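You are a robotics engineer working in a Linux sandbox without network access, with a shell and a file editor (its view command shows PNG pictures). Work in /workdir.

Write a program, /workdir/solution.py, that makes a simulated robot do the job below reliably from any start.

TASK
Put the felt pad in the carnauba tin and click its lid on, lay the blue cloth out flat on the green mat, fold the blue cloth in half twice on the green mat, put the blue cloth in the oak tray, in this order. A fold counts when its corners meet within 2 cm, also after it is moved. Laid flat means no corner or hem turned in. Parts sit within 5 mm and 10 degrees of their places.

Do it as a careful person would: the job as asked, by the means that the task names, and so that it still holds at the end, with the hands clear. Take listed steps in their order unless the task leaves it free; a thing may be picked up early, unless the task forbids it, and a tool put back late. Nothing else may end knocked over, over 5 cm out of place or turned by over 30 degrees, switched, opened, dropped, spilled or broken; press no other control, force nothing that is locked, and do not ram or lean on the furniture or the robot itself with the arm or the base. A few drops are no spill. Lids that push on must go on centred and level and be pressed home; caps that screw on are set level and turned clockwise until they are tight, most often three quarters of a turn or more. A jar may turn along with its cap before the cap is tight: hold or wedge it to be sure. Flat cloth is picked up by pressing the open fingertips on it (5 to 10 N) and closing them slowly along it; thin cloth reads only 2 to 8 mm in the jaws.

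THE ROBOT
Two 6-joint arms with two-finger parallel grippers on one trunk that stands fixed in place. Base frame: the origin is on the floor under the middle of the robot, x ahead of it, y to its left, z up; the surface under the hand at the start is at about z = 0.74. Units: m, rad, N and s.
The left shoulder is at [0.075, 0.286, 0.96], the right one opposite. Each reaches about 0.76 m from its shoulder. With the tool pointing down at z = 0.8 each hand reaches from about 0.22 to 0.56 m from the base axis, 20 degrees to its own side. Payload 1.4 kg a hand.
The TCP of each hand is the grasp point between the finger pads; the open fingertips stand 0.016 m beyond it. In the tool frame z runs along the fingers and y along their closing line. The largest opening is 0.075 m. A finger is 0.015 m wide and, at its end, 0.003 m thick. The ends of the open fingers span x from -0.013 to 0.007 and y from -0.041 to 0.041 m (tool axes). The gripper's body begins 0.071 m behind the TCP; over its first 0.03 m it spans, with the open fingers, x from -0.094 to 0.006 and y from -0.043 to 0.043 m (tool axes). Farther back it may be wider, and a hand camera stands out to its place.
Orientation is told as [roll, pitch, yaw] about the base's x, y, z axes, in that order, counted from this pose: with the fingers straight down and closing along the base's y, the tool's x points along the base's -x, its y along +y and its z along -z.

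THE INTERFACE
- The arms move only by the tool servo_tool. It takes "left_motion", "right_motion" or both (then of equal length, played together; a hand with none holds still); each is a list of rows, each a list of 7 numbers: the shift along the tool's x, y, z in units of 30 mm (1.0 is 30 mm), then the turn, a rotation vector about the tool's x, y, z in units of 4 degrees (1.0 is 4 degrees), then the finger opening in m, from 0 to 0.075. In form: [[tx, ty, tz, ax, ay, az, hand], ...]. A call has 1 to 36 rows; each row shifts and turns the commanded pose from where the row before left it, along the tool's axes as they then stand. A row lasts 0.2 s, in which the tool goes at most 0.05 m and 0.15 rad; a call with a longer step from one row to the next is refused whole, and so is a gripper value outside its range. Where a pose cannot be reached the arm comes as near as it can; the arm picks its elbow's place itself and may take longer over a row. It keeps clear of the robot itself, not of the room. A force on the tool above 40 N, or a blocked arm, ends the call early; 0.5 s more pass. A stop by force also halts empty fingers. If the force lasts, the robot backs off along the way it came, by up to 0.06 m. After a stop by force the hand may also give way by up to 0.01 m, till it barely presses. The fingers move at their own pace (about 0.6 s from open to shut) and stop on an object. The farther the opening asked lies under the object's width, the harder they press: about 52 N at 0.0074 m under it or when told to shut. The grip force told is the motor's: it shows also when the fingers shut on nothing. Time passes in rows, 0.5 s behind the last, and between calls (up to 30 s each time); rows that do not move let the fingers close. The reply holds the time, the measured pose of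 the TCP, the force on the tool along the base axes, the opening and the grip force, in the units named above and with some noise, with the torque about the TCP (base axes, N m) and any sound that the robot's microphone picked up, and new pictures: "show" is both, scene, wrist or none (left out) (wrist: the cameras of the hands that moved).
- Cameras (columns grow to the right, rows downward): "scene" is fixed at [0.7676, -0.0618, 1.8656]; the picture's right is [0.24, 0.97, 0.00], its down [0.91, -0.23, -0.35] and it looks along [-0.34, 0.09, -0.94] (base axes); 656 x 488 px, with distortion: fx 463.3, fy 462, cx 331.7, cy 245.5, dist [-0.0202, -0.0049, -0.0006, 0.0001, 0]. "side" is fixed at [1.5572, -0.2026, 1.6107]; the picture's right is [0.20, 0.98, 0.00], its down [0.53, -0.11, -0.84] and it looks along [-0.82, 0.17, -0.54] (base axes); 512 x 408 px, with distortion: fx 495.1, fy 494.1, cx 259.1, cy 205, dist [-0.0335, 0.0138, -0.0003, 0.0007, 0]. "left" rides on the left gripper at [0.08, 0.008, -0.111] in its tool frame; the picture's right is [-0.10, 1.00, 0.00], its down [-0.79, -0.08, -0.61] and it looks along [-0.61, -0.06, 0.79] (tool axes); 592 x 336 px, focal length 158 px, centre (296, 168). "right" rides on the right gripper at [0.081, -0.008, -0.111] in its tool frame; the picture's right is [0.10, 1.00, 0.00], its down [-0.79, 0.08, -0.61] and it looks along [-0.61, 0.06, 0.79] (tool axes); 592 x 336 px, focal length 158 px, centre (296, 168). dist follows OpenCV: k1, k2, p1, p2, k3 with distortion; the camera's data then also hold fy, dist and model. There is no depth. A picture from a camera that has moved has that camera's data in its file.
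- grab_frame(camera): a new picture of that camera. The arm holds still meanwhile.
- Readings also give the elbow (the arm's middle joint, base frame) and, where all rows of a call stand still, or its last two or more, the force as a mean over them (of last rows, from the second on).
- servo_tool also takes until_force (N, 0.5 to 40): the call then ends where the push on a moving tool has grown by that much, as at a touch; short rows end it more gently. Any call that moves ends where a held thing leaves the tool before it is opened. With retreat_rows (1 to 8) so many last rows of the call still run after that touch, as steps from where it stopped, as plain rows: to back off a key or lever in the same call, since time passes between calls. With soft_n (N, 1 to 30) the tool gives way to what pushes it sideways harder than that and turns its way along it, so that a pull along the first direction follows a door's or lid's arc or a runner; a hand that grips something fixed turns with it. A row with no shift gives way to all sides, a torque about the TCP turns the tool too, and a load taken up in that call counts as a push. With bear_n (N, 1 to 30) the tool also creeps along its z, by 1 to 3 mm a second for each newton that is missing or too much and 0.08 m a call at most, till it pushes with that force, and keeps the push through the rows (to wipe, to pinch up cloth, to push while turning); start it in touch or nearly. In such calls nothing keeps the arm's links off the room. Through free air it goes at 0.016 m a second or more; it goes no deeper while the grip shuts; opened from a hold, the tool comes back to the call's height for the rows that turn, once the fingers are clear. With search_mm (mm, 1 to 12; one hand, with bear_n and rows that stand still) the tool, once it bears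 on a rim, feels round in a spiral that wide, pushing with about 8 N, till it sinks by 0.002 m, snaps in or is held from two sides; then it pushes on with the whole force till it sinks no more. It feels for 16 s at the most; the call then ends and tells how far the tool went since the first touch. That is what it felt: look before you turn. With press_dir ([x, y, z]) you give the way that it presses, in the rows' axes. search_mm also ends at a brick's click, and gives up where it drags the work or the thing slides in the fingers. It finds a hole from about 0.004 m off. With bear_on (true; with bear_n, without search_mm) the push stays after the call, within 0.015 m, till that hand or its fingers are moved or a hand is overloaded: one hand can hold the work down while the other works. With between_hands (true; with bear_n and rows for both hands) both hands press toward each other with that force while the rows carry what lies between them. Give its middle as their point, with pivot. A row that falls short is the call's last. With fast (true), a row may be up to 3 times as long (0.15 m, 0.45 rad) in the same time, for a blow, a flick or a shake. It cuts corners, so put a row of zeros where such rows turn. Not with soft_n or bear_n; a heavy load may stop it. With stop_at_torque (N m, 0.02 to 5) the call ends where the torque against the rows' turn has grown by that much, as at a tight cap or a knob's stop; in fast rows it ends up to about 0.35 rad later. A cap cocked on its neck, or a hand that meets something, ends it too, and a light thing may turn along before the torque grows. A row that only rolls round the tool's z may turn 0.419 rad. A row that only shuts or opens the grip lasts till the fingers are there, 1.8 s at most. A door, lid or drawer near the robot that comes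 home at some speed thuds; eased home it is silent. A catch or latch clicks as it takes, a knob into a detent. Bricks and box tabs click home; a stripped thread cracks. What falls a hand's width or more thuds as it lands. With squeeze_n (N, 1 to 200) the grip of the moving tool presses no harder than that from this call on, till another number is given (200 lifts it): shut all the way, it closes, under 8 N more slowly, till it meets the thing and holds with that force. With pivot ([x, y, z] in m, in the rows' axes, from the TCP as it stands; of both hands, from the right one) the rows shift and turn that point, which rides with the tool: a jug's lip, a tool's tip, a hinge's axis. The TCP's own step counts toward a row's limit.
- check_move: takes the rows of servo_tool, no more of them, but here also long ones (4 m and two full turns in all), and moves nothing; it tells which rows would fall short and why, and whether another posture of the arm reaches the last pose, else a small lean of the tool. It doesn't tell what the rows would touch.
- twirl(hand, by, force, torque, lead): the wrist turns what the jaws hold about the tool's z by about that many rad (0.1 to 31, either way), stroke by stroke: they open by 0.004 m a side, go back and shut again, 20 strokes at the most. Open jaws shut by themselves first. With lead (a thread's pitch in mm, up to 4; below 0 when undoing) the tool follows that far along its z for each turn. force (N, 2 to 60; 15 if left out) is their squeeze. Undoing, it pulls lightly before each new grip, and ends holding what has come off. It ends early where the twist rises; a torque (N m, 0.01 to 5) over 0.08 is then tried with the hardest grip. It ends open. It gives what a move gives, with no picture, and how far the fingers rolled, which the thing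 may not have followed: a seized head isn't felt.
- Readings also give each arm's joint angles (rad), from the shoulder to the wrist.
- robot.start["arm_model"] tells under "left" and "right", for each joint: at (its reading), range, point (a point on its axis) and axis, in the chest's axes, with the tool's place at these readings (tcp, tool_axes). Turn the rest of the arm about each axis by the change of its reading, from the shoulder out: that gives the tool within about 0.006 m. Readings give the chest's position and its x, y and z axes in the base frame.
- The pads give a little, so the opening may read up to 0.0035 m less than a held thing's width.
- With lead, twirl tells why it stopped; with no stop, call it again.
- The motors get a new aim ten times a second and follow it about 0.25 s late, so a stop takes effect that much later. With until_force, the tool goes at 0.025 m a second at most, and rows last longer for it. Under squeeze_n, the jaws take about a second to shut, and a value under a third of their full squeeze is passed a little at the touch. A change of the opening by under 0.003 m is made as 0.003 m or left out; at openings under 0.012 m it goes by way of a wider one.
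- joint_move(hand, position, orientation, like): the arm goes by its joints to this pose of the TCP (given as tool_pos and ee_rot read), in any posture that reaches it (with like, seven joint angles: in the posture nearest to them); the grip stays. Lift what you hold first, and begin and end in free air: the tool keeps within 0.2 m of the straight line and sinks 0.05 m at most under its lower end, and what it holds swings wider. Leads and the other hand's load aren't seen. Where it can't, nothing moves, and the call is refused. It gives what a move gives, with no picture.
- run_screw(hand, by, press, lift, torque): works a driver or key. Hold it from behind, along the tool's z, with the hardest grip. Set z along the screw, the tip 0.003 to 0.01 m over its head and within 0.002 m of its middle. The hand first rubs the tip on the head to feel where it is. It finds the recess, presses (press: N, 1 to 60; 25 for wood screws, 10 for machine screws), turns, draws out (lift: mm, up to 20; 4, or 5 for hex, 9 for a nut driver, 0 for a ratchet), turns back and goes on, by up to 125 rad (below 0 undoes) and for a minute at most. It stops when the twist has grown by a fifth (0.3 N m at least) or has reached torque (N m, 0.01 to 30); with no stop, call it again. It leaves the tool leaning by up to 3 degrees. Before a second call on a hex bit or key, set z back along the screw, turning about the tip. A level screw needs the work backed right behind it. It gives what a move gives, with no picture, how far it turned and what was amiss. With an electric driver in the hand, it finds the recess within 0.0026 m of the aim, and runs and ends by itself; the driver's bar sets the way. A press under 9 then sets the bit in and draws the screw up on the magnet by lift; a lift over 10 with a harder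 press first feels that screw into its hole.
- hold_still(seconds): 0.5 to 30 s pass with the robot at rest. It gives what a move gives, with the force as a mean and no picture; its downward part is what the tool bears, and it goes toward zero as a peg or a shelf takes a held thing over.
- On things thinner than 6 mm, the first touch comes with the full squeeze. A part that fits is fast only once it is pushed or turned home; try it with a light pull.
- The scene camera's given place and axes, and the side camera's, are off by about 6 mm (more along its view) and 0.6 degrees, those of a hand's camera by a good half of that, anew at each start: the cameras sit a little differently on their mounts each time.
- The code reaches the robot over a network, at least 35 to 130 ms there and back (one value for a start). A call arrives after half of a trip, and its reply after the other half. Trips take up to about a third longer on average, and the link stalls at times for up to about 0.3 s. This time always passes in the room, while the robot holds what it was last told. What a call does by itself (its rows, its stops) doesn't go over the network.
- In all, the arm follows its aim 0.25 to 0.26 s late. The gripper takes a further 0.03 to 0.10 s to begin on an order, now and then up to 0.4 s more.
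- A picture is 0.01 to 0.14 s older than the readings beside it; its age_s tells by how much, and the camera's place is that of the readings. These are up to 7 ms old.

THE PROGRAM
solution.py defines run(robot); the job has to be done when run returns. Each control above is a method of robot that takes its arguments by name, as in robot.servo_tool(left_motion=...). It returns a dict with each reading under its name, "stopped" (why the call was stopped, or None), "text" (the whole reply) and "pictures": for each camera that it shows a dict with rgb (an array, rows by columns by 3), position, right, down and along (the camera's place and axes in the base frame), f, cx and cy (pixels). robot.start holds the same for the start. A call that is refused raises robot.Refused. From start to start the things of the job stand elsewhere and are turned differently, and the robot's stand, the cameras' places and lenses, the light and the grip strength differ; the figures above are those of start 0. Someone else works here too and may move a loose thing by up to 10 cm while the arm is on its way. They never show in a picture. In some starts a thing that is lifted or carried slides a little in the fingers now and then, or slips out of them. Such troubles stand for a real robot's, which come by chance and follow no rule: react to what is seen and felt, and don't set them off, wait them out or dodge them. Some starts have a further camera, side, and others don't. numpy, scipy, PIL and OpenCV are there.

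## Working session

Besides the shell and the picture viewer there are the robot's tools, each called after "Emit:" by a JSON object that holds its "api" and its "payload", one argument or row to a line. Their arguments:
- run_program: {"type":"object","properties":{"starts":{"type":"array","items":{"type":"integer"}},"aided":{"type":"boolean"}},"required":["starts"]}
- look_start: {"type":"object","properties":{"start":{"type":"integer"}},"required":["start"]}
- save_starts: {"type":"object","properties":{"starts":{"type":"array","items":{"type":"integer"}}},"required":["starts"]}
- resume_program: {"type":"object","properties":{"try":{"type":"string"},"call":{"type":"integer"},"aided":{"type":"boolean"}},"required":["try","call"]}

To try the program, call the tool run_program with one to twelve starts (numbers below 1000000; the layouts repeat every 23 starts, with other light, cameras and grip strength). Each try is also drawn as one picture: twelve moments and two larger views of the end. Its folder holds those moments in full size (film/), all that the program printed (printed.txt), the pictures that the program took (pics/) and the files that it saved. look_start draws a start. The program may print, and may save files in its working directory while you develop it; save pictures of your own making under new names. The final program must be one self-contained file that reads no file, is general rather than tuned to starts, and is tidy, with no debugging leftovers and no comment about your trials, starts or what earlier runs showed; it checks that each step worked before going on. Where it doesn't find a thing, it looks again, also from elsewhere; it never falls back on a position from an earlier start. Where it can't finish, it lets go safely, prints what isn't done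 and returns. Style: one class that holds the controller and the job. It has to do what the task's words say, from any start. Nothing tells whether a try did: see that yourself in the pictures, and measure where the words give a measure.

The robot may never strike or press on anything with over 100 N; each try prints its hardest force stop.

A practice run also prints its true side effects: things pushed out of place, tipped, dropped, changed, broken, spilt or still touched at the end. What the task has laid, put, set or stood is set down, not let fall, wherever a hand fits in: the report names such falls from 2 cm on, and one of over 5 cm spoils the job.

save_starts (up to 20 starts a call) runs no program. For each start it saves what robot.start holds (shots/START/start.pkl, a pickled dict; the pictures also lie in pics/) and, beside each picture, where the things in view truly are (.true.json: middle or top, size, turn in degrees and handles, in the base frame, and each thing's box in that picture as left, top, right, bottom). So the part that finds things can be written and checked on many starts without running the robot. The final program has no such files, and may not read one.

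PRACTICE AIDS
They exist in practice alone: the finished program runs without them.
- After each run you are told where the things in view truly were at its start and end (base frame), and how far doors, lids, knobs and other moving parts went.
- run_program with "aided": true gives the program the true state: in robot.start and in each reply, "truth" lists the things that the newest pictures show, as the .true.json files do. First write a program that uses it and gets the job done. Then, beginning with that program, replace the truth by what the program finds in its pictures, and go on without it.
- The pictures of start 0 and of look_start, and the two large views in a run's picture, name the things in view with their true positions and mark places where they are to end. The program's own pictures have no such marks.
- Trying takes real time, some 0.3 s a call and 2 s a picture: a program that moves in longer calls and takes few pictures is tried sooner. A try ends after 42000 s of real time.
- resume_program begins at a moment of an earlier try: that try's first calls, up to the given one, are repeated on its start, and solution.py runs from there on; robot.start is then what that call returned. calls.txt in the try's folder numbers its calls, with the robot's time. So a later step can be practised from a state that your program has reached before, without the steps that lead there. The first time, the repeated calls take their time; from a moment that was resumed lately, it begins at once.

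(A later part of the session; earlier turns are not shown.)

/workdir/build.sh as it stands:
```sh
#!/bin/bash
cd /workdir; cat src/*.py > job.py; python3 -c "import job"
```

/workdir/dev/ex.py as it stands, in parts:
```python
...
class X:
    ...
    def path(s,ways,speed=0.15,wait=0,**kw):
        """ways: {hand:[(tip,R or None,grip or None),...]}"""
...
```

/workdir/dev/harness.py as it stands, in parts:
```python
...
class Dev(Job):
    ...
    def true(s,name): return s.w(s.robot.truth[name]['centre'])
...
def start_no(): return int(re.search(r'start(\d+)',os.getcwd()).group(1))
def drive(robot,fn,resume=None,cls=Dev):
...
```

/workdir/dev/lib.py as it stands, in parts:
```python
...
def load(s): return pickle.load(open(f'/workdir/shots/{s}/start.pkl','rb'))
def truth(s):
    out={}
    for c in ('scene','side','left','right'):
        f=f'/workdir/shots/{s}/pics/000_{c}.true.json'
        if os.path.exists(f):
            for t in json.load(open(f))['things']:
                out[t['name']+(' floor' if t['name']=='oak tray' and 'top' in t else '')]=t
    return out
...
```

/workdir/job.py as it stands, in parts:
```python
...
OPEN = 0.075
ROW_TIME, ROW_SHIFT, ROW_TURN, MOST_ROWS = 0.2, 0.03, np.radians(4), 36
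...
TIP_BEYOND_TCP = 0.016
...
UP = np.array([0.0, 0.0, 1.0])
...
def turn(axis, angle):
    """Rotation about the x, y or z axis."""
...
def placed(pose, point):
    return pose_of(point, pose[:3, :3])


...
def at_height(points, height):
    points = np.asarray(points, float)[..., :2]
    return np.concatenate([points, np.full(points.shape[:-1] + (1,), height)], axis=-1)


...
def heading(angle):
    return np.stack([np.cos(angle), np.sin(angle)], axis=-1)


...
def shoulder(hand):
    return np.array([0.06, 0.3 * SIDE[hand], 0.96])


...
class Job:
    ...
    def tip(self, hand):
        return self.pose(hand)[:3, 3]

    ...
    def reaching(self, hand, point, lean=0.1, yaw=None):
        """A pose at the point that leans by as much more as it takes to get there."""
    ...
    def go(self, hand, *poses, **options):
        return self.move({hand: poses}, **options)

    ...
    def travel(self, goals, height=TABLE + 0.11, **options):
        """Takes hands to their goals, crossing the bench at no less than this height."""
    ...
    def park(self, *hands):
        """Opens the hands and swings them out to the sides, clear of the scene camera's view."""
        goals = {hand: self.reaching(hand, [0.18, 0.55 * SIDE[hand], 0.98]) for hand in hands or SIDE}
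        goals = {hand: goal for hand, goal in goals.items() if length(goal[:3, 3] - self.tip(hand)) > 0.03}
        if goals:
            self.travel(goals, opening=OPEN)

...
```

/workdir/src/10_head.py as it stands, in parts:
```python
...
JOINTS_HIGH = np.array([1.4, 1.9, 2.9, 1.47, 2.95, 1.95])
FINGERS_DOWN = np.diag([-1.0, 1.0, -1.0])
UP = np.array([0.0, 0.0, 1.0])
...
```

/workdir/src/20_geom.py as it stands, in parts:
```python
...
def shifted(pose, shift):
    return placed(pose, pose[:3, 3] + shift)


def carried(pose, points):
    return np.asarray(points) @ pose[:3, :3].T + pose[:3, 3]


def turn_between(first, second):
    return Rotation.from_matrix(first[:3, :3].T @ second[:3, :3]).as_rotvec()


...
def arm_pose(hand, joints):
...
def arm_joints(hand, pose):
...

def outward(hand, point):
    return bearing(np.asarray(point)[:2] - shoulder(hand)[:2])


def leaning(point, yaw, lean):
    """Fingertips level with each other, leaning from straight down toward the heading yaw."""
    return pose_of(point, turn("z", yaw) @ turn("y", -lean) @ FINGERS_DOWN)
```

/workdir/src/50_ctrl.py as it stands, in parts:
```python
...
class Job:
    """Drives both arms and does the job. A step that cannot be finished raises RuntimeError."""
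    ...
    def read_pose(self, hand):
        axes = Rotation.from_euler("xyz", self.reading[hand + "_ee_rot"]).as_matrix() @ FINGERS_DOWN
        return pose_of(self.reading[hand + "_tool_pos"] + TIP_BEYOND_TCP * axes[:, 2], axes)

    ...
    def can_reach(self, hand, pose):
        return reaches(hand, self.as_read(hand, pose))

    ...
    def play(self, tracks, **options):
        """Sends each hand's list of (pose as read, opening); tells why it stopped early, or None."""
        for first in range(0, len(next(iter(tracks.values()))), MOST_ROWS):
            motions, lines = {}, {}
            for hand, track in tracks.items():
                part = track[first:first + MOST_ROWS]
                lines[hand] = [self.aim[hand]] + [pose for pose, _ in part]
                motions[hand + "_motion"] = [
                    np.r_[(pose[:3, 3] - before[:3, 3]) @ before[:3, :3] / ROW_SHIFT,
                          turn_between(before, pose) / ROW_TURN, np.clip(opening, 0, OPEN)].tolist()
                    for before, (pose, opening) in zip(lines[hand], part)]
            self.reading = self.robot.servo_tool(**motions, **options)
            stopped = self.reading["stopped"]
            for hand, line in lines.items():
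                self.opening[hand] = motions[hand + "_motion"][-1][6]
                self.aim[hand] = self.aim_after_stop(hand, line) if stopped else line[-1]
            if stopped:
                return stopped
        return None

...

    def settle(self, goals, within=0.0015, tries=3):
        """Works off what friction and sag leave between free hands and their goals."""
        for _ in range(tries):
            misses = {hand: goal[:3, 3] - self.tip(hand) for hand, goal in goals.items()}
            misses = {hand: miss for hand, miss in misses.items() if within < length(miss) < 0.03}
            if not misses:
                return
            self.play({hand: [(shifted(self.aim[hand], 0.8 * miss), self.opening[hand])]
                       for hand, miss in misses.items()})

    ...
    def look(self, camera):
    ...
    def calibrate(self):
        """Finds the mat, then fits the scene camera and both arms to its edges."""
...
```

```bash
cd /workdir && python3 - <<'E'
s=open('src/50_ctrl.py').read()
old=s[s.index('                motions[hand + "_motion"] = ['):s.index('            self.reading = self.robot.servo_tool')]
s=s.replace(old,'''                motions[hand + "_motion"] = [row_between(before, pose, opening)
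                                             for before, (pose, opening) in zip(lines[hand], part)]
''')
open('src/50_ctrl.py','w').write(s)
s=open('src/20_geom.py').read()
s=s.replace('''def outward(''','''def row_between(first, second, opening):
    """The row of servo_tool that leads from one pose to the next."""
    tcp = [0, 0, -TIP_BEYOND_TCP]
    shift = (carried(second, tcp) - carried(first, tcp)) @ first[:3, :3]
    return np.r_[shift / ROW_SHIFT, turn_between(first, second) / ROW_TURN, np.clip(opening, 0, OPEN)].tolist()


def outward(''')
open('src/20_geom.py','w').write(s)
E
./build.sh
cat > dev/fr.py <<'E'
import sys; sys.path.insert(0,'/workdir/dev')
from harness import *
def jac(h,q):
    return np.array([(arm_pose(h,q+1e-5*np.eye(6)[i])-arm_pose(h,q))[:3,3]/1e-5 for i in range(6)]).T
for run in sys.argv[1:]:
    st=pickle.load(open(f'runs/{run}/states.pkl','rb')); h='right'; last=None; print(run); D=[]
    for n,s in sorted(st.items()):
        j=Job.__new__(Job); j.__dict__.update(s)
        if s['reading'].get('stopped'): break
        if last is not None and s['reading']['time_s']==last[0]: continue
        a=shifted(j.aim[h],.016*(j.aim[h][:3,2]+UP))
        qa=arm_joints(h,a); q=arm_joints(h,j.read_pose(h))
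        if last is not None:
            D.append(np.r_[qa-last[1],qa-q,a[:3,3]-j.read_pose(h)[:3,3]]*1000)
            if run.endswith('7') and n>32: print(n,'dcmd',D[-1][:6].round().astype(int),'lag',D[-1][6:12].round().astype(int),D[-1][12:].round(1))
        last=(s['reading']['time_s'],qa,q)
    D=np.array(D)
    for i in range(6):
        A=np.c_[np.ones(len(D)),np.tanh(D[:,i]/10)]; c=np.linalg.lstsq(A,D[:,6+i],rcond=None)[0]; print(i,c.round(1),(D[:,6+i]-A@c).std().round(1),end=' | ')
    print()
E
python3 dev/fr.py 008_start0 008_start2 008_start5 008_start7
```

```text
008_start0
0 [1.4 2. ] 1.9 | 1 [1.  5.1] 4.6 | 2 [-3.6  7.8] 7.2 | 3 [0.6 6.8] 5.5 | 4 [0.7 2.4] 1.8 | 5 [1.  3.7] 2.3 | 
008_start2
0 [0.6 3.6] 2.1 | 1 [1.3 6.4] 4.1 | 2 [-0.3  4.8] 4.5 | 3 [0.2 3.7] 3.2 | 4 [-1.2  3.4] 2.4 | 5 [-0.6  3.2] 2.5 | 
008_start5
0 [-0.3  1.6] 2.2 | 1 [2.9 6.1] 6.9 | 2 [-3.2  3.6] 7.8 | 3 [2.6 1.9] 7.6 | 4 [0.2 4.4] 1.6 | 5 [-0.7  3.2] 2.1 | 
008_start7
33 dcmd [0 0 0 0 0 0] lag [ 0 -8  1  3 -1  1] [0.3 0.1 2.6]
34 dcmd [   1 -157 -125  283    1    1] lag [-1 -8 -6 10 -1  0] [ 0.7 -0.6  4.7]
36 dcmd [   49   582 -1025   440    -2    -2] lag [  1  11 -27  14   2   2] [ 2.1 -0.5  1.7]
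38 dcmd [  -6  -23  165 -141    0    0] lag [ -3  -5 -15   4   2  -2] [ 3.3 -3.3  7.3]
39 dcmd [ -3 -14   6   8  -1  -3] lag [-3 -3 -9  8  1 -4] [ 0.2 -2.4  4.2]
40 dcmd [ -1 -15  35 -20   0  -1] lag [-5 -7 -2  2  0 -6] [ 0.2 -3.   4.1]
42 dcmd [  4  49  -8 -42   1   3] lag [ -3  10 -15   1   2  -2] [ 1.8 -2.7 -0.8]
44 dcmd [0 0 0 0 0 0] lag [-2  7 -1  0 -1  1] [-1.3 -0.5 -3.7]
45 dcmd [   1  -42 -112  154    0    0] lag [ -4 -10  -5   2  -2   1] [ 1.4 -2.4  6.9]
46 dcmd [0 0 0 0 0 0] lag [ -1 -10   0  -2   1   3] [ 1.3 -1.3  5.1]
48 dcmd [ 166 -123  231 -107   -7   -6] lag [-4 -7  5 -2 -4  0] [-0.4 -1.3  2.1]
50 dcmd [   0   46   78 -124    0    0] lag [-1  7  6 -7 -2  0] [-1.4  0.4 -4.9]
52 dcmd [  0   7   7 -14   0   0] lag [-2  4 10 -9 -2  0] [-1.6 -0.6 -4.4]
53 dcmd [ -1 -21  58 -37  -1  -1] lag [ -4 -12   5 -10  -2  -3] [ 2.6 -2.2  4.9]
54 dcmd [ -2   0 -29  29  -1  -1] lag [ -5 -10  -5   2  -3  -2] [ 2.4 -2.9  6.2]
55 dcmd [-2 -2 -7  8 -1 -1] lag [ -5 -11   1   0  -4  -4] [ 1.1 -2.4  5.3]
56 dcmd [  4  78  15 -93   2   4] lag [-1  4  5 -8 -2  2] [-0.6 -0.3 -3. ]
57 dcmd [ -1 -17  47 -30   0  -1] lag [-1  0 13  4 -1  0] [-5.7  0.5 -4. ]
58 dcmd [ -1 -17  41 -24   0   0] lag [-2  0 15 14 -2 -3] [-9.   0.8 -5.2]
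59 dcmd [ -1 -11  28 -17   0  -1] lag [-1 -1 18 17  0 -4] [-10.6   1.4  -5.8]
61 dcmd [0 0 0 0 0 0] lag [-3  6  8 19  0 -4] [-9.  -0.  -6.2]
62 dcmd [   2  -64 -238  302    1    2] lag [-1 -3 -8  7  2  0] [ 0.9 -1.2  3.8]
64 dcmd [-160  168 -318  148    7    6] lag [ -2  10 -18   8   0   2] [ 0.8 -1.2 -0.4]
67 dcmd [  -8  -12  171 -159    0    0] lag [ -5  -8  15 -12  -1   0] [-1.1 -2.4  0.2]
68 dcmd [ -4 -29  58 -29  -2  -4] lag [ -5 -16  12 -10  -2  -4] [ 0.4 -2.8  5.2]
69 dcmd [ -1  -2 -11  14   0   0] lag [ -4 -15   4  -5  -2  -3] [ 1.7 -2.7  7.1]
70 dcmd [  1   3 -15  12   0   1] lag [ -4 -10  -4   2  -2  -3] [ 1.3 -2.4  6.3]
0 [-2.4  2.2] 1.6 | 1 [-1.6  6.6] 5.1 | 2 [-0.5  7.4] 6.9 | 3 [0.9 3.4] 6.8 | 4 [-0.8  2.3] 1.7 | 5 [-1.1  4.9] 2.5 | 
```

```bash
cd /workdir && cat > dev/kp.py <<'E'
import sys; sys.path.insert(0,'/workdir/dev')
from harness import *
def jac(h,q):
    A=arm_pose(h,q); cols=[]
    for i in range(6):
        B=arm_pose(h,q+1e-5*np.eye(6)[i]); cols.append(np.r_[carried(B,[0,0,-.016])-carried(A,[0,0,-.016]),A[:3,:3]@turn_between(A,B)]/1e-5)
    return np.array(cols).T
for run in sys.argv[1:]:
    st=pickle.load(open(f'runs/{run}/states.pkl','rb')); h='right'; last=None; print(run); D=[]
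    for n,s in sorted(st.items()):
        j=Job.__new__(Job); j.__dict__.update(s)
        if s['reading'].get('stopped'): break
        if last is not None and s['reading']['time_s']==last[0]: continue
        a=shifted(j.aim[h],.016*(j.aim[h][:3,2]+UP))
        qa=arm_joints(h,a); q=arm_joints(h,j.read_pose(h)); tau=jac(h,q).T@np.r_[s['reading'][h+'_wrist_force'],s['reading'][h+'_ft_torque']]
        D.append(np.r_[qa-q,tau])
        last=(s['reading']['time_s'],qa,q)
    D=np.array(D)
    for i in range(6):
        A=np.c_[np.ones(len(D)),D[:,i]]; c=np.linalg.lstsq(A,D[:,6+i],rcond=None)[0]; print(i,c.round(2),D[:,6+i].std().round(2),(D[:,6+i]-A@c).std().round(2),end=' | ')
    print()
E
python3 dev/kp.py 008_start0 008_start2 008_start5 008_start7 007_start0 007_start7
```

```text
008_start0
0 [-0.03  2.21] 0.2 0.2 | 1 [-0.03 11.16] 0.25 0.24 | 2 [ -0.   -16.99] 0.41 0.37 | 3 [ 0.05 13.79] 0.29 0.28 | 4 [ 0.01 -1.81] 0.09 0.09 | 5 [0.   0.99] 0.04 0.04 | 
008_start2
0 [-0.03 -0.47] 0.15 0.15 | 1 [-0.01 -6.07] 0.21 0.2 | 2 [ -0.04 -27.16] 0.28 0.24 | 3 [-0.03  9.55] 0.18 0.18 | 4 [ 0.01 -2.63] 0.08 0.08 | 5 [0.   5.54] 0.04 0.03 | 
008_start5
0 [ -0.02 -22.7 ] 0.25 0.25 | 1 [-0.02 -6.07] 0.36 0.36 | 2 [ -0.03 -22.06] 0.53 0.5 | 3 [  0.08 -13.69] 0.42 0.41 | 4 [-0.    5.32] 0.09 0.09 | 5 [-0.  -1.6] 0.03 0.03 | 
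008_start7
0 [ -0.07 -15.7 ] 0.24 0.24 | 1 [-0.06 -3.03] 0.56 0.56 | 2 [ -0.01 -45.37] 0.64 0.48 | 3 [-0.01  7.52] 0.46 0.46 | 4 [0.01 1.46] 0.09 0.09 | 5 [ 0.   -0.47] 0.03 0.03 | 
007_start0
0 [ -0.05 -16.15] 0.25 0.25 | 1 [0.07 5.61] 0.33 0.32 | 2 [  0.06 -13.02] 0.42 0.39 | 3 [0.06 5.82] 0.3 0.29 | 4 [0.01 1.31] 0.1 0.1 | 5 [-0.01 -1.05] 0.04 0.04 | 
007_start7
0 [  0.01 -10.81] 0.24 0.24 | 1 [0.01 6.46] 0.3 0.29 | 2 [  0.03 -19.93] 0.4 0.35 | 3 [0.02 4.44] 0.28 0.28 | 4 [-0.01  2.67] 0.09 0.09 | 5 [ 0.01 -3.39] 0.04 0.04 | 
```

```bash
cd /workdir && cat > solution.py <<'E'
import sys; sys.path.insert(0,'/workdir/dev')
from harness import *
def exp(j):
    h='right'; j.park('left'); rec=[]
    a={0:.7,1:.7,3:.7}.get(start_no(),.7)
    for r in (.36,.46,.555):
        p=shoulder(h)[:2]+heading(a)*r; T=j.reaching(h,at_height(p,.70)); P=lambda z,o=0,s=0: placed(T,at_height(p+o*heading(a)+s*heading(a+np.pi/2),z))
        j.travel({h:P(.775)},opening=0); j.go(h,P(.72),until_force=4); z=j.tip(h)[2]
        for dz,o,s in ((0,0,0),(.008,0,0),(.016,0,0),(.016,-.01,0),(.024,-.01,0),(.024,-.02,0),(.032,-.02,0),(.032,-.02,.012),(.032,-.02,-.012),(.016,-.01,0),(0,0,0),(-.01,0,0)):
            j.go(h,P(z-dz,o,s),rest=3); rec.append((j.aim[h],j.read_pose(h),j.reading[h+'_mean force'],j.reading[h+'_ft_torque'],r))
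    pickle.dump(rec,open('rec.pkl','wb'))
def run(robot): drive(robot,exp)
E
cat > dev/kp2.py <<'E'
import sys; sys.path.insert(0,'/workdir/dev')
from harness import *
def jac(h,q):
    A=arm_pose(h,q); cols=[]
    for i in range(6):
        B=arm_pose(h,q+1e-5*np.eye(6)[i]); cols.append(np.r_[carried(B,[0,0,-.016])-carried(A,[0,0,-.016]),A[:3,:3]@turn_between(A,B)]/1e-5)
    return np.array(cols).T
h='right'
for k,run in enumerate(sys.argv[1:]):
    D=[]
    for a,p,F,T,r in pickle.load(open(f'runs/{run}/rec.pkl','rb')):
        qa=arm_joints(h,a); q=arm_joints(h,p); tau=jac(h,q).T@np.r_[F,T]; D.append(np.r_[qa-q,tau]); R=turn('z',.7)
        if k==0: print(r,((a-p)[:3,3]@R*1000).round(1),(p[:3,3]@R*1000).round(1),(F@R).round(1),((qa-q)*1000).round(),tau.round(1))
    D=np.array(D)
    for i in range(6):
        A=np.c_[np.ones(len(D)),D[:,6+i]]; c=np.linalg.lstsq(A,D[:,i]*1000,rcond=None)[0]; print(i,c.round(1),(D[:,i]*1000-A@c).std().round(1),end=' | ')
    print()
E
```

```text
(no output)
```

Emit:
{"api": "run_program", "payload": {
  "starts": [0,23],
  "aided": true
}}

```text
start 0: the program ran to its end; ended at 70 s after 43 calls; force stops 0; side effects: none; picture: runs/009_start0/film.png
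truly, at the start (base frame, m): felt pad middle [0.379, -0.412, 0.757], turned 95.0 degrees; carnauba tin lid middle [0.506, -0.334, 0.765], turned 5.0 degrees; blue cloth middle [0.497, 0.381, 0.759], its own corners [[0.464, 0.439, 0.741], [0.408, 0.352, 0.753], [0.602, 0.358, 0.741], [0.563, 0.501, 0.741]], 25% lying open; green mat top [0.47, 0.02, 0.74], turned -90.0 degrees; oak tray top [0.355, -0.394, 0.748], turned 95.0 degrees; oak tray middle [0.397, -0.39, 0.756], turned 95.0 degrees; carnauba wax tin middle [0.515, -0.429, 0.769], turned 95.0 degrees
truly, at the end (base frame, m): felt pad middle [0.379, -0.412, 0.757], turned 95.0 degrees; carnauba tin lid middle [0.506, -0.334, 0.765], turned 5.0 degrees; blue cloth middle [0.497, 0.381, 0.759], its own corners [[0.464, 0.439, 0.741], [0.408, 0.352, 0.753], [0.602, 0.358, 0.741], [0.563, 0.501, 0.741]], 25% lying open; green mat top [0.47, 0.02, 0.74], turned -90.0 degrees; oak tray top [0.355, -0.394, 0.748], turned 95.0 degrees; oak tray middle [0.397, -0.39, 0.756], turned 95.0 degrees
 real 46 cpu 1

start 23: the program ran to its end; ended at 68 s after 43 calls; force stops 0; side effects: none; picture: runs/009_start23/film.png
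truly, at the start (base frame, m): felt pad middle [0.379, -0.412, 0.757], turned 95.0 degrees; carnauba tin lid middle [0.506, -0.334, 0.765], turned 5.0 degrees; blue cloth middle [0.497, 0.381, 0.759], its own corners [[0.464, 0.439, 0.741], [0.408, 0.352, 0.753], [0.602, 0.358, 0.741], [0.563, 0.501, 0.741]], 25% lying open; green mat top [0.47, 0.02, 0.74], turned -90.0 degrees; oak tray top [0.355, -0.394, 0.748], turned 95.0 degrees; oak tray middle [0.397, -0.39, 0.756], turned 95.0 degrees; carnauba wax tin middle [0.515, -0.429, 0.769], turned 95.0 degrees
truly, at the end (base frame, m): felt pad middle [0.379, -0.412, 0.757], turned 95.0 degrees; carnauba tin lid middle [0.506, -0.334, 0.765], turned 5.0 degrees; blue cloth middle [0.497, 0.381, 0.759], its own corners [[0.464, 0.439, 0.741], [0.408, 0.352, 0.753], [0.602, 0.358, 0.741], [0.563, 0.501, 0.741]], 25% lying open; green mat top [0.47, 0.02, 0.74], turned -90.0 degrees; oak tray top [0.355, -0.394, 0.748], turned 95.0 degrees; oak tray middle [0.397, -0.39, 0.756], turned 95.0 degrees
 real 45 cpu 1
```

```bash
cd /workdir && python3 dev/kp2.py 009_start0 009_start23
```

```text
0.36 [-1.5 -0.8 -0.2] [ 218.5 -264.8  742.4] [-0.3  0.2  0.3] [-3. -2.  4.  0. -3. -5.] [ 0.1 -0.1  0.   0.1 -0.   0. ]
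0.36 [-1.5 -0.8 -7.2] [ 218.5 -264.6  741.4] [-0.6  0.   4.7] [ -3.  16.   8. -21.  -3.  -5.] [ 0.  -1.5 -0.6  0.3  0.   0. ]
0.36 [ -1.3  -0.6 -15. ] [ 218.4 -264.8  741.1] [-2.4  0.2  8.5] [ -3.  36.  11. -44.  -3.  -4.] [ 0.  -2.4 -0.5  0.7 -0.   0. ]
0.36 [-11.2  -0.5 -15.4] [ 218.2 -264.9  741.4] [ 1.  -0.   8.8] [ -2.  28.  33. -35.  -3.  -5.] [-0.  -3.2 -2.  -0.1 -0.   0. ]
0.36 [-11.1  -0.4 -22.9] [ 218.2 -264.9  740.8] [-1.   0.3 11.8] [ -2.  48.  35. -57.  -3.  -5.] [ 0.1 -3.8 -1.6  0.5 -0.   0. ]
0.36 [-20.7  -0.4 -23. ] [ 217.8 -264.8  740.9] [ 0.8  0.6 13.3] [ -2.  48.  40. -30.  -4.  -5.] [ 0.2 -4.6 -2.6 -0.  -0.1  0. ]
0.36 [-20.9  -0.3 -30.5] [ 218.  -264.8  740.3] [-0.6 -0.1 18.3] [ -2.  68.  43. -54.  -4.  -5.] [-0.  -6.  -3.   0.3 -0.  -0. ]
0.36 [-21.    9.5 -30.4] [ 218.1 -262.4  740.4] [-0.7 -1.3 17.3] [  8.  67.  45. -56. -36.  13.] [-0.4 -5.7 -2.7  0.4  0.3 -0.1]
0.36 [-20.8 -10.2 -30.6] [ 217.9 -267.2  740.3] [-1.2  2.1 18.8] [-18.  68.  43. -55.  19. -16.] [ 0.7 -6.1 -2.9  0.5 -0.4  0.2]
0.36 [-11.   -0.6 -15.3] [ 218.1 -264.7  741.3] [-1.8 -0.   7.3] [  4.  38.  13. -12.  13.   3.] [ 0.  -2.1 -0.6  0.5 -0.   0. ]
0.36 [-1.8 -0.9  0.1] [ 218.8 -264.7  742.1] [-1.  -0.1  2.4] [ 2. -4.  7. -1. 10.  3.] [-0.  -0.6  0.   0.3 -0.  -0. ]
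0.36 [ 2.1 -0.6  4.2] [ 214.9 -265.1  748. ] [ 0.3 -0.3 -0.7] [  3. -13.   1.   1.  10.   4.] [-0.1  0.2 -0.  -0.1  0.1 -0. ]
0.46 [-2.6 -2.6  0.5] [ 319.5 -262.9  743.9] [ 0.8 -0.1 -0.2] [-3. -5.  8.  3.  7.  0.] [-0.  -0.1 -0.3 -0.2  0.  -0. ]
0.46 [-3.5 -2.3 -6.4] [ 320.5 -263.2  742.8] [-0.8  0.1  3.7] [ -2.   6.  16. -14.   7.   1.] [ 0.1 -1.5 -0.5  0.3 -0.1  0. ]
0.46 [ -3.4  -1.8 -13.9] [ 320.5 -263.5  742.3] [-2.3  0.2  4.5] [ -1.  20.  20. -32.   7.   0.] [ 0.1 -1.5 -0.2  0.7 -0.1 -0. ]
0.46 [-12.8  -2.2 -14.6] [ 319.9 -263.1  742.9] [2.3 0.2 6. ] [-2. 19. 27. -6.  7.  1.] [ 0.1 -3.1 -2.1 -0.5 -0.  -0. ]
0.46 [-12.6  -2.5 -22.2] [ 319.7 -262.7  742.4] [-0.7  0.5  8.8] [ -3.  37.  27. -22.   7.   1.] [ 0.2 -3.7 -1.7  0.3 -0.1  0. ]
0.46 [-22.5  -2.  -22.5] [ 319.7 -263.3  742.6] [2.4 0.6 7.2] [-1. 38. 27. 13.  7. -0.] [ 0.3 -3.7 -2.5 -0.6 -0.1  0. ]
0.46 [-22.4  -2.1 -30.1] [ 319.6 -263.1  742.2] [ 0.3 -0.1 10.1] [-2. 55. 28. -5.  7. -0.] [-0.1 -4.5 -2.4 -0.1  0.  -0. ]
0.46 [-22.6   7.4 -30. ] [ 319.9 -260.4  742.2] [ 0.1 -1.1  8.3] [ 10.  54.  30.  -5. -16.  12.] [-0.5 -3.7 -1.9 -0.   0.2 -0.1]
0.46 [-22.  -11.6 -29.9] [ 319.3 -265.7  741.8] [-1.5  1.9  9.9] [-18.  54.  29.  -6.  19. -12.] [ 0.9 -4.  -1.7  0.4 -0.3  0.1]
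0.46 [-11.9  -2.3 -14.5] [ 319.  -263.   742.7] [-1.8  0.6  2.7] [ 1. 35. -4. 22. 17.  2.] [ 0.3 -0.9 -0.   0.4 -0.1  0. ]
0.46 [ 0.4 -1.  -2.7] [ 316.5 -264.5  747.1] [-2.1 -0.1  0.4] [  2.  13. -13.   6.  12.   3.] [-0.1  0.2  0.6  0.5 -0.  -0. ]
0.46 [-0.4 -1.1  1.6] [ 317.3 -264.6  752.8] [ 0.2 -0.3 -0.2] [ 1. -3. -1.  5. 10.  2.] [-0.1  0.1 -0.  -0.1  0.  -0. ]
0.555 [-0.9 -1.2 -0.7] [ 413.4 -264.4  748.1] [1.2 0.1 0.7] [-2. -2.  7. -3.  1. -2.] [ 0.  -0.6 -0.5 -0.3 -0.   0. ]
0.555 [-0.9 -1.  -8.3] [ 413.5 -264.5  747.7] [ 0.6 -0.2  4.3] [ -1.  12.   8. -17.   1.  -2.] [-0.2 -2.3 -1.4 -0.3  0.   0. ]
0.555 [ -1.   -1.3 -15.1] [ 413.6 -264.   746.5] [-0.3 -0.3  7.2] [ -2.  23.  14. -34.   1.  -3.] [-0.2 -3.8 -2.  -0.2  0.  -0. ]
0.555 [-10.2  -0.8 -16.1] [ 412.9 -264.5  747.3] [1.8 0.1 4.7] [-0. 25.  8.  8.  3. -1.] [ 0.  -2.8 -1.9 -0.6 -0.  -0. ]
0.555 [-10.3  -0.7 -23.7] [ 413.  -264.5  746.9] [-1.5  0.3  8.3] [ -0.  38.  13. -10.   3.  -1.] [ 0.2 -4.1 -1.9 -0.  -0.1  0. ]
0.555 [-19.7  -1.1 -24.2] [ 412.5 -264.2  747.2] [1.6 0.2 6.4] [-1. 30. 25. 17.  2. -2.] [ 0.1 -3.7 -2.4 -0.7 -0.   0. ]
0.555 [-19.5  -0.7 -31.8] [ 412.3 -264.5  746.8] [-1.9  0.   9.4] [-0. 46. 26.  1.  3. -1.] [ 0.  -4.6 -2.1 -0.1 -0.1  0. ]
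0.555 [-19.8   7.9 -31.6] [ 412.6 -260.9  746.8] [-1.4 -1.5  6.5] [ 11.  47.  22.   5. -11.  10.] [-0.8 -3.1 -1.4  0.   0.2 -0.1]
0.555 [-19.5 -10.9 -31.6] [ 412.3 -266.4  746.5] [-2.2  1.5  8.3] [-15.  48.  20.   7.  14.  -9.] [ 0.8 -4.  -1.7  0.  -0.3  0.1]
0.555 [ -9.9  -1.9 -16. ] [ 412.6 -263.5  747.2] [-2.4  0.2  2.8] [ 2. 31. -6. 20. 16.  2.] [ 0.2 -1.  -0.1  0.4 -0.1 -0. ]
0.555 [ 0.1 -1.7 -0.4] [ 412.3 -263.9  747.8] [-2.4 -0.3  0.2] [ -0.  10. -20.  15.   9.   2.] [-0.2  0.4  0.7  0.6  0.  -0. ]
0.555 [ 1.6 -1.8  4.7] [ 410.7 -263.8  752.7] [-0.1 -0.2 -0.4] [ -0.  -3. -13.  11.   9.   2.] [-0.1  0.2  0.1  0.   0.   0. ]
0 [ -0.5 -16.6] 2.7 | 1 [  1.6 -10.6] 10.3 | 2 [ -0.3 -13.5] 7.6 | 3 [ -8.7 -22.7] 20.9 | 4 [  1.8 -57.9] 7.2 | 5 [  0.1 -96.5] 2.9 | 
0 [ -1.  -17.3] 2.6 | 1 [  0.6 -10.6] 13.0 | 2 [  2.6 -11.8] 6.3 | 3 [ -8.9 -16.4] 19.2 | 4 [ -0.  -54.6] 5.1 | 5 [  1.1 -94.9] 3.2 | 
```

```bash
cd /workdir && python3 - <<'E'
s=open('src/10_head.py').read()
s=s.replace('FINGERS_DOWN =','JOINT_STIFFNESS = np.array([80.0, 80.0, 80.0, 10.0, 10.0, 10.0])  # N m / rad\nFINGERS_DOWN =')
open('src/10_head.py','w').write(s)
s=open('src/20_geom.py').read()
s=s.replace('''def row_between(''','''def pushing(hand, pose, force):
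    """The aim at which the soft joints bear on the fingertips with this force, and with no other."""
    joints = arm_joints(hand, pose)
    levers = [(arm_pose(hand, joints + 1e-4 * step) - arm_pose(hand, joints))[:3, 3] / 1e-4 for step in np.eye(6)]
    return arm_pose(hand, joints + np.array(levers) @ force / JOINT_STIFFNESS)


def row_between(''')
open('src/20_geom.py','w').write(s)
s=open('src/50_ctrl.py').read()
s=s.replace('''    def settle(self''','''    def lag(self, hand):
        return (self.aim[hand] - self.read_pose(hand))[:3, 3]

    def go_on(self, hand, *poses, **options):
        """Like go, but allows for the hand trailing its aim as it does now."""
        return self.go(hand, *[shifted(pose, self.lag(hand)) for pose in poses], **options)

    def settle(self''')
open('src/50_ctrl.py','w').write(s)
E
./build.sh
cat > solution.py <<'E'
import sys; sys.path.insert(0,'/workdir/dev')
from harness import *
def exp(j):
    j.calibrate(); j.park('left'); h='right'; L,N='carnauba tin lid','carnauba wax tin'
    tin,lid=j.true(N),j.true(L)
    def common(a,b):
        for lean in np.arange(0.1,1,.03):
            if all(j.can_reach(h,leaning(at_height(p,z),outward(h,p),lean)) for p in(a,b) for z in(.75,.84)): return lean
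    def P(p,z): return leaning(at_height(p,z),outward(h,p),lean)
    lean=common(lid,tin); print('lean',lean)
    j.travel({h:P(lid,.84)}); j.look(h,'lid'); lid=j.true(L)
    j.go(h,P(lid,.81),rest=8); j.look(h,'lid'); lid=j.true(L); j.go(h,P(lid,.80)); j.go_on(h,P(lid,.78),rest=1); j.go_on(h,P(lid,.762),rest=1); j.look(h,'lidlow')
    j.go(h,None,opening=0,squeeze_n=45)
    j.go(h,P(lid,.84)); j.look(h,'heldlid'); print('held',j.true(L)-j.tip(h),j.robot.truth[L]['tilt'])
    j.go(h,P(tin,.84)); out=[]
    for tilt in (0,.17):
      for ex,ey in ((0,0),(3,0),(-3,0),(0,3),(0,-3),(-3,3),(3,-3)):
        j.look(h,'tin2'); tin=j.true(N); inhand=carried(np.linalg.inv(j.pose(h)),j.true(L)); a=outward(h,tin); R=turn('z',a)
        def Q(o,z,t):
            T=leaning(tin+R@[o+ex/1000,ey/1000,.0275+z],a,lean+t); return shifted(T,-T[:3,:3]@inhand)
        o=-.004*bool(tilt)
        j.go(h,Q(o,.025,tilt),rest=1); j.go_on(h,Q(o,.01,tilt),rest=1); j.look(h,'over'); pre=((j.true(L)-tin)@R*1000-[ex+o*1000,ey,37.5]).round(1)
        j.go_on(h,Q(o,-.001,tilt),Q(-o,-.005,tilt),pushing(h,Q(-o/2,-.009,0),-3*UP),rows=3); j.look(h,'on')
        out.append(f"{tilt} {ex},{ey} pre {pre} on {((j.true(L)-j.true(N))@R*1000).round(1)} tilt {j.robot.truth[L]['tilt']} tip {((j.tip(h)-Q(0,0,0)[:3,3])@R*1000).round(1)} {j.reading.get('heard','')}"); print(out[-1])
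        j.go(h,Q(0,.045,0),speed=.1)
    j.go(h,Q(o,.025,tilt),rest=1); ex=ey=0; j.go_on(h,Q(o,.01,tilt),rest=1); j.go_on(h,Q(o,-.001,tilt),Q(-o,-.005,tilt),pushing(h,Q(-o/2,-.009,0),-3*UP),rows=3)
    T=placed(Q(0,0,0),j.tip(h))
    for F in range(6,34,3):
        j.go(h,pushing(h,T,-F*UP),rows=2)
        if j.reading.get('heard'): print(repr(j.reading['heard'])); break
    j.go(h,placed(T,j.tip(h)),speed=.12,rest=1); j.go(h,None,opening=OPEN); j.go(h,shifted(T,.06*UP)); j.look(h,'closed'); print('closed',j.true(L)-j.true(N))
    return f'snap {F}'
def run(robot): drive(robot,exp)
E
```

```text
(no output)
```

Emit:
{"api": "run_program", "payload": {
  "starts": [0,2,7],
  "aided": true
}}

```text
start 0: the program ran to its end; ended at 142 s after 145 calls; force stops 0; side effects: none; picture: runs/010_start0/film.png
truly, at the start (base frame, m): felt pad middle [0.379, -0.412, 0.757], turned 95.0 degrees; carnauba tin lid middle [0.506, -0.334, 0.765], turned 5.0 degrees; blue cloth middle [0.497, 0.381, 0.759], its own corners [[0.464, 0.439, 0.741], [0.408, 0.352, 0.753], [0.602, 0.358, 0.741], [0.563, 0.501, 0.741]], 25% lying open; green mat top [0.47, 0.02, 0.74], turned -90.0 degrees; oak tray top [0.355, -0.394, 0.748], turned 95.0 degrees; oak tray middle [0.397, -0.39, 0.756], turned 95.0 degrees; carnauba wax tin middle [0.515, -0.429, 0.769], turned 95.0 degrees
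truly, at the end (base frame, m): felt pad middle [0.379, -0.412, 0.757], turned 95.0 degrees; carnauba tin lid middle [0.516, -0.429, 0.788], turned -9.0 degrees; blue cloth middle [0.497, 0.381, 0.759], its own corners [[0.464, 0.439, 0.741], [0.408, 0.352, 0.753], [0.602, 0.358, 0.741], [0.563, 0.501, 0.741]], 25% lying open; green mat top [0.47, 0.02, 0.74], turned -90.0 degrees; oak tray top [0.355, -0.394, 0.748], turned 95.0 degrees; carnauba wax tin middle [0.516, -0.429, 0.769], turned 98.0 degrees; oak tray middle [0.397, -0.39, 0.756], turned 95.0 degrees
snap 33 real 171 cpu 3

start 2: the program ran to its end; ended at 132 s after 140 calls; force stops 0; side effects: none; picture: runs/010_start2/film.png
truly, at the start (base frame, m): felt pad middle [0.4, -0.487, 0.757], turned -152.0 degrees; carnauba tin lid middle [0.28, -0.398, 0.765], turned 118.0 degrees; blue cloth middle [0.446, 0.201, 0.76], its own corners [[0.408, 0.254, 0.741], [0.347, 0.184, 0.757], [0.532, 0.161, 0.741], [0.526, 0.308, 0.741]], 24% lying open; green mat top [0.42, -0.18, 0.74], turned -90.0 degrees; oak tray top [0.392, -0.515, 0.748], turned -152.0 degrees; carnauba wax tin middle [0.364, -0.354, 0.769], turned -152.0 degrees; oak tray middle [0.373, -0.478, 0.756], turned -152.0 degrees
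truly, at the end (base frame, m): felt pad middle [0.4, -0.487, 0.757], turned -152.0 degrees; carnauba tin lid middle [0.366, -0.353, 0.787], turned 137.0 degrees; blue cloth middle [0.446, 0.201, 0.76], its own corners [[0.408, 0.254, 0.741], [0.347, 0.184, 0.757], [0.532, 0.161, 0.741], [0.526, 0.308, 0.741]], 24% lying open; green mat top [0.42, -0.18, 0.74], turned -90.0 degrees; oak tray top [0.392, -0.515, 0.748], turned -152.0 degrees; carnauba wax tin middle [0.366, -0.353, 0.769], turned -150.0 degrees; oak tray middle [0.373, -0.478, 0.756], turned -152.0 degrees
snap 18 real 166 cpu 3

start 7: the program ran to its end; ended at 138 s after 139 calls; force stops 0; side effects: none; picture: runs/010_start7/film.png
truly, at the start (base frame, m): felt pad middle [0.443, -0.473, 0.757], turned 91.0 degrees; carnauba tin lid middle [0.576, -0.406, 0.765], turned 1.0 degrees; blue cloth middle [0.496, 0.241, 0.758], its own corners [[0.444, 0.27, 0.741], [0.416, 0.173, 0.75], [0.589, 0.243, 0.743], [0.544, 0.37, 0.741]], 26% lying open; green mat top [0.47, -0.08, 0.74], turned -90.0 degrees; oak tray top [0.421, -0.454, 0.748], turned 91.0 degrees; oak tray middle [0.463, -0.453, 0.756], turned 91.0 degrees; carnauba wax tin middle [0.578, -0.501, 0.769], turned 91.0 degrees
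truly, at the end (base frame, m): felt pad middle [0.443, -0.474, 0.757], turned 91.0 degrees; carnauba tin lid middle [0.578, -0.502, 0.787], turned -10.0 degrees; blue cloth middle [0.496, 0.241, 0.758], its own corners [[0.444, 0.27, 0.741], [0.416, 0.173, 0.75], [0.589, 0.243, 0.743], [0.544, 0.37, 0.741]], 26% lying open; green mat top [0.47, -0.08, 0.74], turned -90.0 degrees; oak tray top [0.421, -0.454, 0.748], turned 91.0 degrees; carnauba wax tin middle [0.578, -0.502, 0.769], turned 74.0 degrees; oak tray middle [0.463, -0.453, 0.756], turned 91.0 degrees
snap 15 real 169 cpu 3
```

```bash
cd /workdir && for s in 0 2 7; do grep "^0\|^held\|^lean" runs/010_start$s/log.txt; tail -n 11 runs/010_start$s/log.txt; done
```

```text
lean 0.1
held [-0.    -0.     0.003] 0
0 0,0 pre [ 1.6  1.6 -0.5] on [-0.3  1.  27. ] tilt 0 tip [-0.7  0.7 -1.2] 
0 3,0 pre [-1.4  1.6 -3.5] on [ 2.9  0.9 27. ] tilt 0 tip [ 0.3 -0.7 -1.7] 
0 -3,0 pre [3.6 1.3 8.5] on [-2.5  1.3 27. ] tilt 1 tip [-0.2  0.3 -2.3] 
0 0,3 pre [-0.6 -1.1 -1.5] on [ 0.3  2.2 27. ] tilt 0 tip [-0.4 -1.1 -2. ] 
0 0,-3 pre [1.9 0.5 3.5] on [-0.  -3.2 27. ] tilt 0 tip [-0.7 -0.6 -2.1] 
0 -3,3 pre [ 2.7 -2.   6.5] on [-2.2  0.3 27. ] tilt 1 tip [ 0.3 -0.5 -2. ] 
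0 3,-3 pre [0.5 2.  0.5] on [ 3.5 -1.  27. ] tilt 0 tip [ 0.6 -0.2 -1.8] 
0.17 0,0 pre [ 2.1 -0.6  6.5] on [ 0.  0. 19.] tilt 0 tip [  0.8   0.3 -10. ] 
0.17 3,0 pre [2.6 1.6 7.5] on [ 2.2 -0.3 25. ] tilt 8 tip [-0.7 -0.4 -4.1] 
0.17 -3,0 pre [2.3 1.6 7.5] on [-2.5  1.3 28. ] tilt 1 tip [ 1.4  0.2 -1.9] 
0.17 0,3 pre [2.8 0.8 7.5] on [-0.9  2.9 28. ] tilt 0 tip [-1.5 -0.5 -2.3] 
0.17 0,-3 pre [0.5 0.8 4.5] on [-0.3 -2.2 28. ] tilt 1 tip [-0.9 -1.  -2.3] 
0.17 -3,3 pre [ 2.  -0.4  7.5] on [-5.   2.6 28. ] tilt 0 tip [-2.7  0.5 -2.3] 
0.17 3,-3 pre [1.3 2.  4.5] on [ 2.2 -0.3 26. ] tilt 8 tip [-0.8 -0.6 -2.8] 
#136 t133+1.0 exp r[ 0.505 -0.448  0.786] F[ 1  0 17] w55.9 g41 
#137 t134+1.0 exp r[ 0.505 -0.448  0.785] F[ 0 -1 18] w55.9 g41 
#138 t135+1.0 exp r[ 0.505 -0.448  0.784] F[ 1 -1 21] w55.9 g41 
#139 t136+1.0 exp r[ 0.504 -0.447  0.783] F[-1  0 23] w55.9 g41 
#140 t137+1.0 exp r[ 0.502 -0.447  0.781] F[ 1 -2 25] w55.9 g40 
#141 t138+1.0 exp r[ 0.502 -0.447  0.78 ] F[-1  0 28] w55.9 g40 
#142 t140+1.8 exp r[ 0.504 -0.447  0.787] F[0 0 0] w55.9 g40 
#143 t141+1.0 exp r[ 0.503 -0.447  0.783] F[-2  0  0] w74.8 g0 
#144 t142+1.1 exp r[ 0.502 -0.446  0.847] F[-4  1 -1] w74.8 g0 
closed [0.    0.    0.019]
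RESULT snap 33
lean 0.1
held [-0.001 -0.     0.005] 1
0 0,0 pre [0.  0.  0.5] on [ 0.  0. 19.] tilt 0 tip [-1.3  0.3 -8.4] 
0 3,0 pre [ 1.1 -0.2 -0.5] on [ 4.1 -0.2 27. ] tilt 1 tip [ 0.5 -0.1 -0.2] 
0 -3,0 pre [ 0.1 -0.6  0.5] on [-2.  -0.4 27. ] tilt 0 tip [ 0.4  0.1 -1.4] 
0 0,3 pre [-0.4 -1.  -0.5] on [ 0.6  2.2 27. ] tilt 0 tip [ 0.1 -0.1 -0.9] 
0 0,-3 pre [ 0.6  0.1 -0.5] on [-0.4 -3.1 27. ] tilt 0 tip [-0.4 -0.5 -0.3] 
0 -3,3 pre [-0.5 -0.6 -0.5] on [-2.5  2.6 27. ] tilt 0 tip [ 0.4 -0.3 -0.3] 
0 3,-3 pre [-1.3 -0.7 -0.5] on [ 4.7 -3.2 27. ] tilt 0 tip [ 1.5 -0.1 -0.3] 
0.17 0,0 pre [ 0.3 -1.7  1.5] on [ 3.3 -1.4 26. ] tilt 7 tip [5.3 2.4 0.9] 
0.17 3,0 pre [ 2.4 -1.8  2.5] on [ 1.   0.2 19. ] tilt 3 tip [-0.9 -0.1 -8.4] 
0.17 -3,0 pre [ 1.1 -1.1  2.5] on [-4.1  0.2 27. ] tilt 0 tip [-0.3 -0.6 -0.6] 
0.17 0,3 pre [ 2.6 -1.2  2.5] on [-1.5  2.8 27. ] tilt 0 tip [-1.9  0.5 -1.4] 
0.17 0,-3 pre [ 1.6 -0.5  1.5] on [-1.6 -2.3 27. ] tilt 1 tip [-1.1  0.5 -0.7] 
0.17 -3,3 pre [1.4 0.  2.5] on [-3.1  0.4 27. ] tilt 3 tip [ 0.8 -2.1 -1.3] 
0.17 3,-3 pre [1.6 0.1 3.5] on [ 5.3 -1.  27. ] tilt 8 tip [2.2 3.3 0.3] 
#132 t125+0.9 exp r[ 0.359 -0.357  0.784] F[-1  0  4] w55.9 g40 
#133 t126+1.0 exp r[ 0.359 -0.357  0.784] F[-1  1  7] w55.9 g40 
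#134 t127+0.9 exp r[ 0.36  -0.357  0.784] F[0 0 8] w55.9 g40 
#135 t128+1.0 exp r[ 0.359 -0.357  0.782] F[ 0 -1  9] w55.9 g40 
#136 t129+0.9 exp r[ 0.359 -0.357  0.781] F[-1  1 11] w55.9 g40  heard: snap
'snap'
#137 t130+1.2 exp r[ 0.36  -0.358  0.781] F[1 0 1] w55.9 g40 
#138 t131+0.9 exp r[ 0.36  -0.358  0.781] F[0 1 1] w74.9 g0 
#139 t132+1.0 exp r[ 0.359 -0.356  0.842] F[-1  0  0] w74.9 g0 
closed [0.    0.    0.018]
RESULT snap 18
lean 0.49
held [-0.001  0.002  0.001] 1
0 0,0 pre [ 0.7 -1.9  7.5] on [ 1.6 -1.5 27. ] tilt 0 tip [ 2.   0.8 -2.7] 
0 3,0 pre [-2.1  0.4 -3.5] on [ 4.1  0.5 27. ] tilt 0 tip [ 0.9  0.5 -1.7] 
0 -3,0 pre [-0.7 -1.4 10.5] on [-5.  -0.8 27. ] tilt 0 tip [ 0.6  0.5 -3.1] 
0 0,3 pre [ 2.1 -0.1  2.5] on [ 3.   3.3 27. ] tilt 0 tip [ 2.4  0.2 -1.5] 
0 0,-3 pre [1.6 1.5 8.5] on [-0.2 -2.2 27. ] tilt 0 tip [ 0.6  0.1 -2.4] 
0 -3,3 pre [ 2.9  0.2 10.5] on [-2.4  3.4 27. ] tilt 0 tip [ 2.4  0.8 -2.7] 
0 3,-3 pre [1.4 2.6 1.5] on [ 5.4 -0.1 27. ] tilt 0 tip [ 1.5  0.3 -1.9] 
0.17 0,0 pre [-5.1 -1.3 11.5] on [ 0.  0. 23.] tilt 6 tip [ 4.   0.1 -4. ] 
0.17 3,0 pre [-4.4  0.1 12.5] on [ 0.  0. 19.] tilt 2 tip [ -0.1  -0.1 -10.6] 
0.17 -3,0 pre [-6.9  0.  11.5] on [-7.6  0.3 27. ] tilt 2 tip [-0.2 -0.8 -2.9] 
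0.17 0,3 pre [-3.6 -2.7 10.5] on [ 0.  0. 19.] tilt 2 tip [-0.6 -1.1 -9.1] 
0.17 0,-3 pre [-5.6 -2.8 10.5] on [-6.8 -4.7 27. ] tilt 2 tip [-2.1  0.2 -2.3] 
0.17 -3,3 pre [-5.1 -2.2 11.5] on [-5.4  0.1 27. ] tilt 2 tip [-1.6 -1.9 -2.2] 
0.17 3,-3 pre [-3.9 -1.  11.5] on [-1.2 -2.6 27. ] tilt 1 tip [-4.9  0.1 -1.2] 
#131 t130+2.4 go_on r[ 0.576 -0.496  0.787] F[-3  1  2] w55.8 g42 
#132 t131+1.0 exp r[ 0.576 -0.495  0.786] F[3 0 6] w55.8 g41 
#133 t132+1.0 exp r[ 0.575 -0.495  0.785] F[ 4 -2  8] w55.8 g41 
#134 t133+1.2 exp r[ 0.574 -0.495  0.785] F[ 4 -1 11] w55.8 g42 
#135 t134+1.0 exp r[ 0.573 -0.495  0.783] F[ 2 -1 13] w55.8 g42  heard: snap
'snap'
#136 t136+1.6 exp r[ 0.576 -0.496  0.785] F[0 0 0] w55.8 g42 
#137 t137+1.0 exp r[ 0.574 -0.495  0.785] F[0 0 0] w74.9 g0 
#138 t138+1.1 exp r[ 0.574 -0.496  0.84 ] F[-2  1  0] w74.9 g0 
closed [0.    0.    0.018]
RESULT snap 15
```

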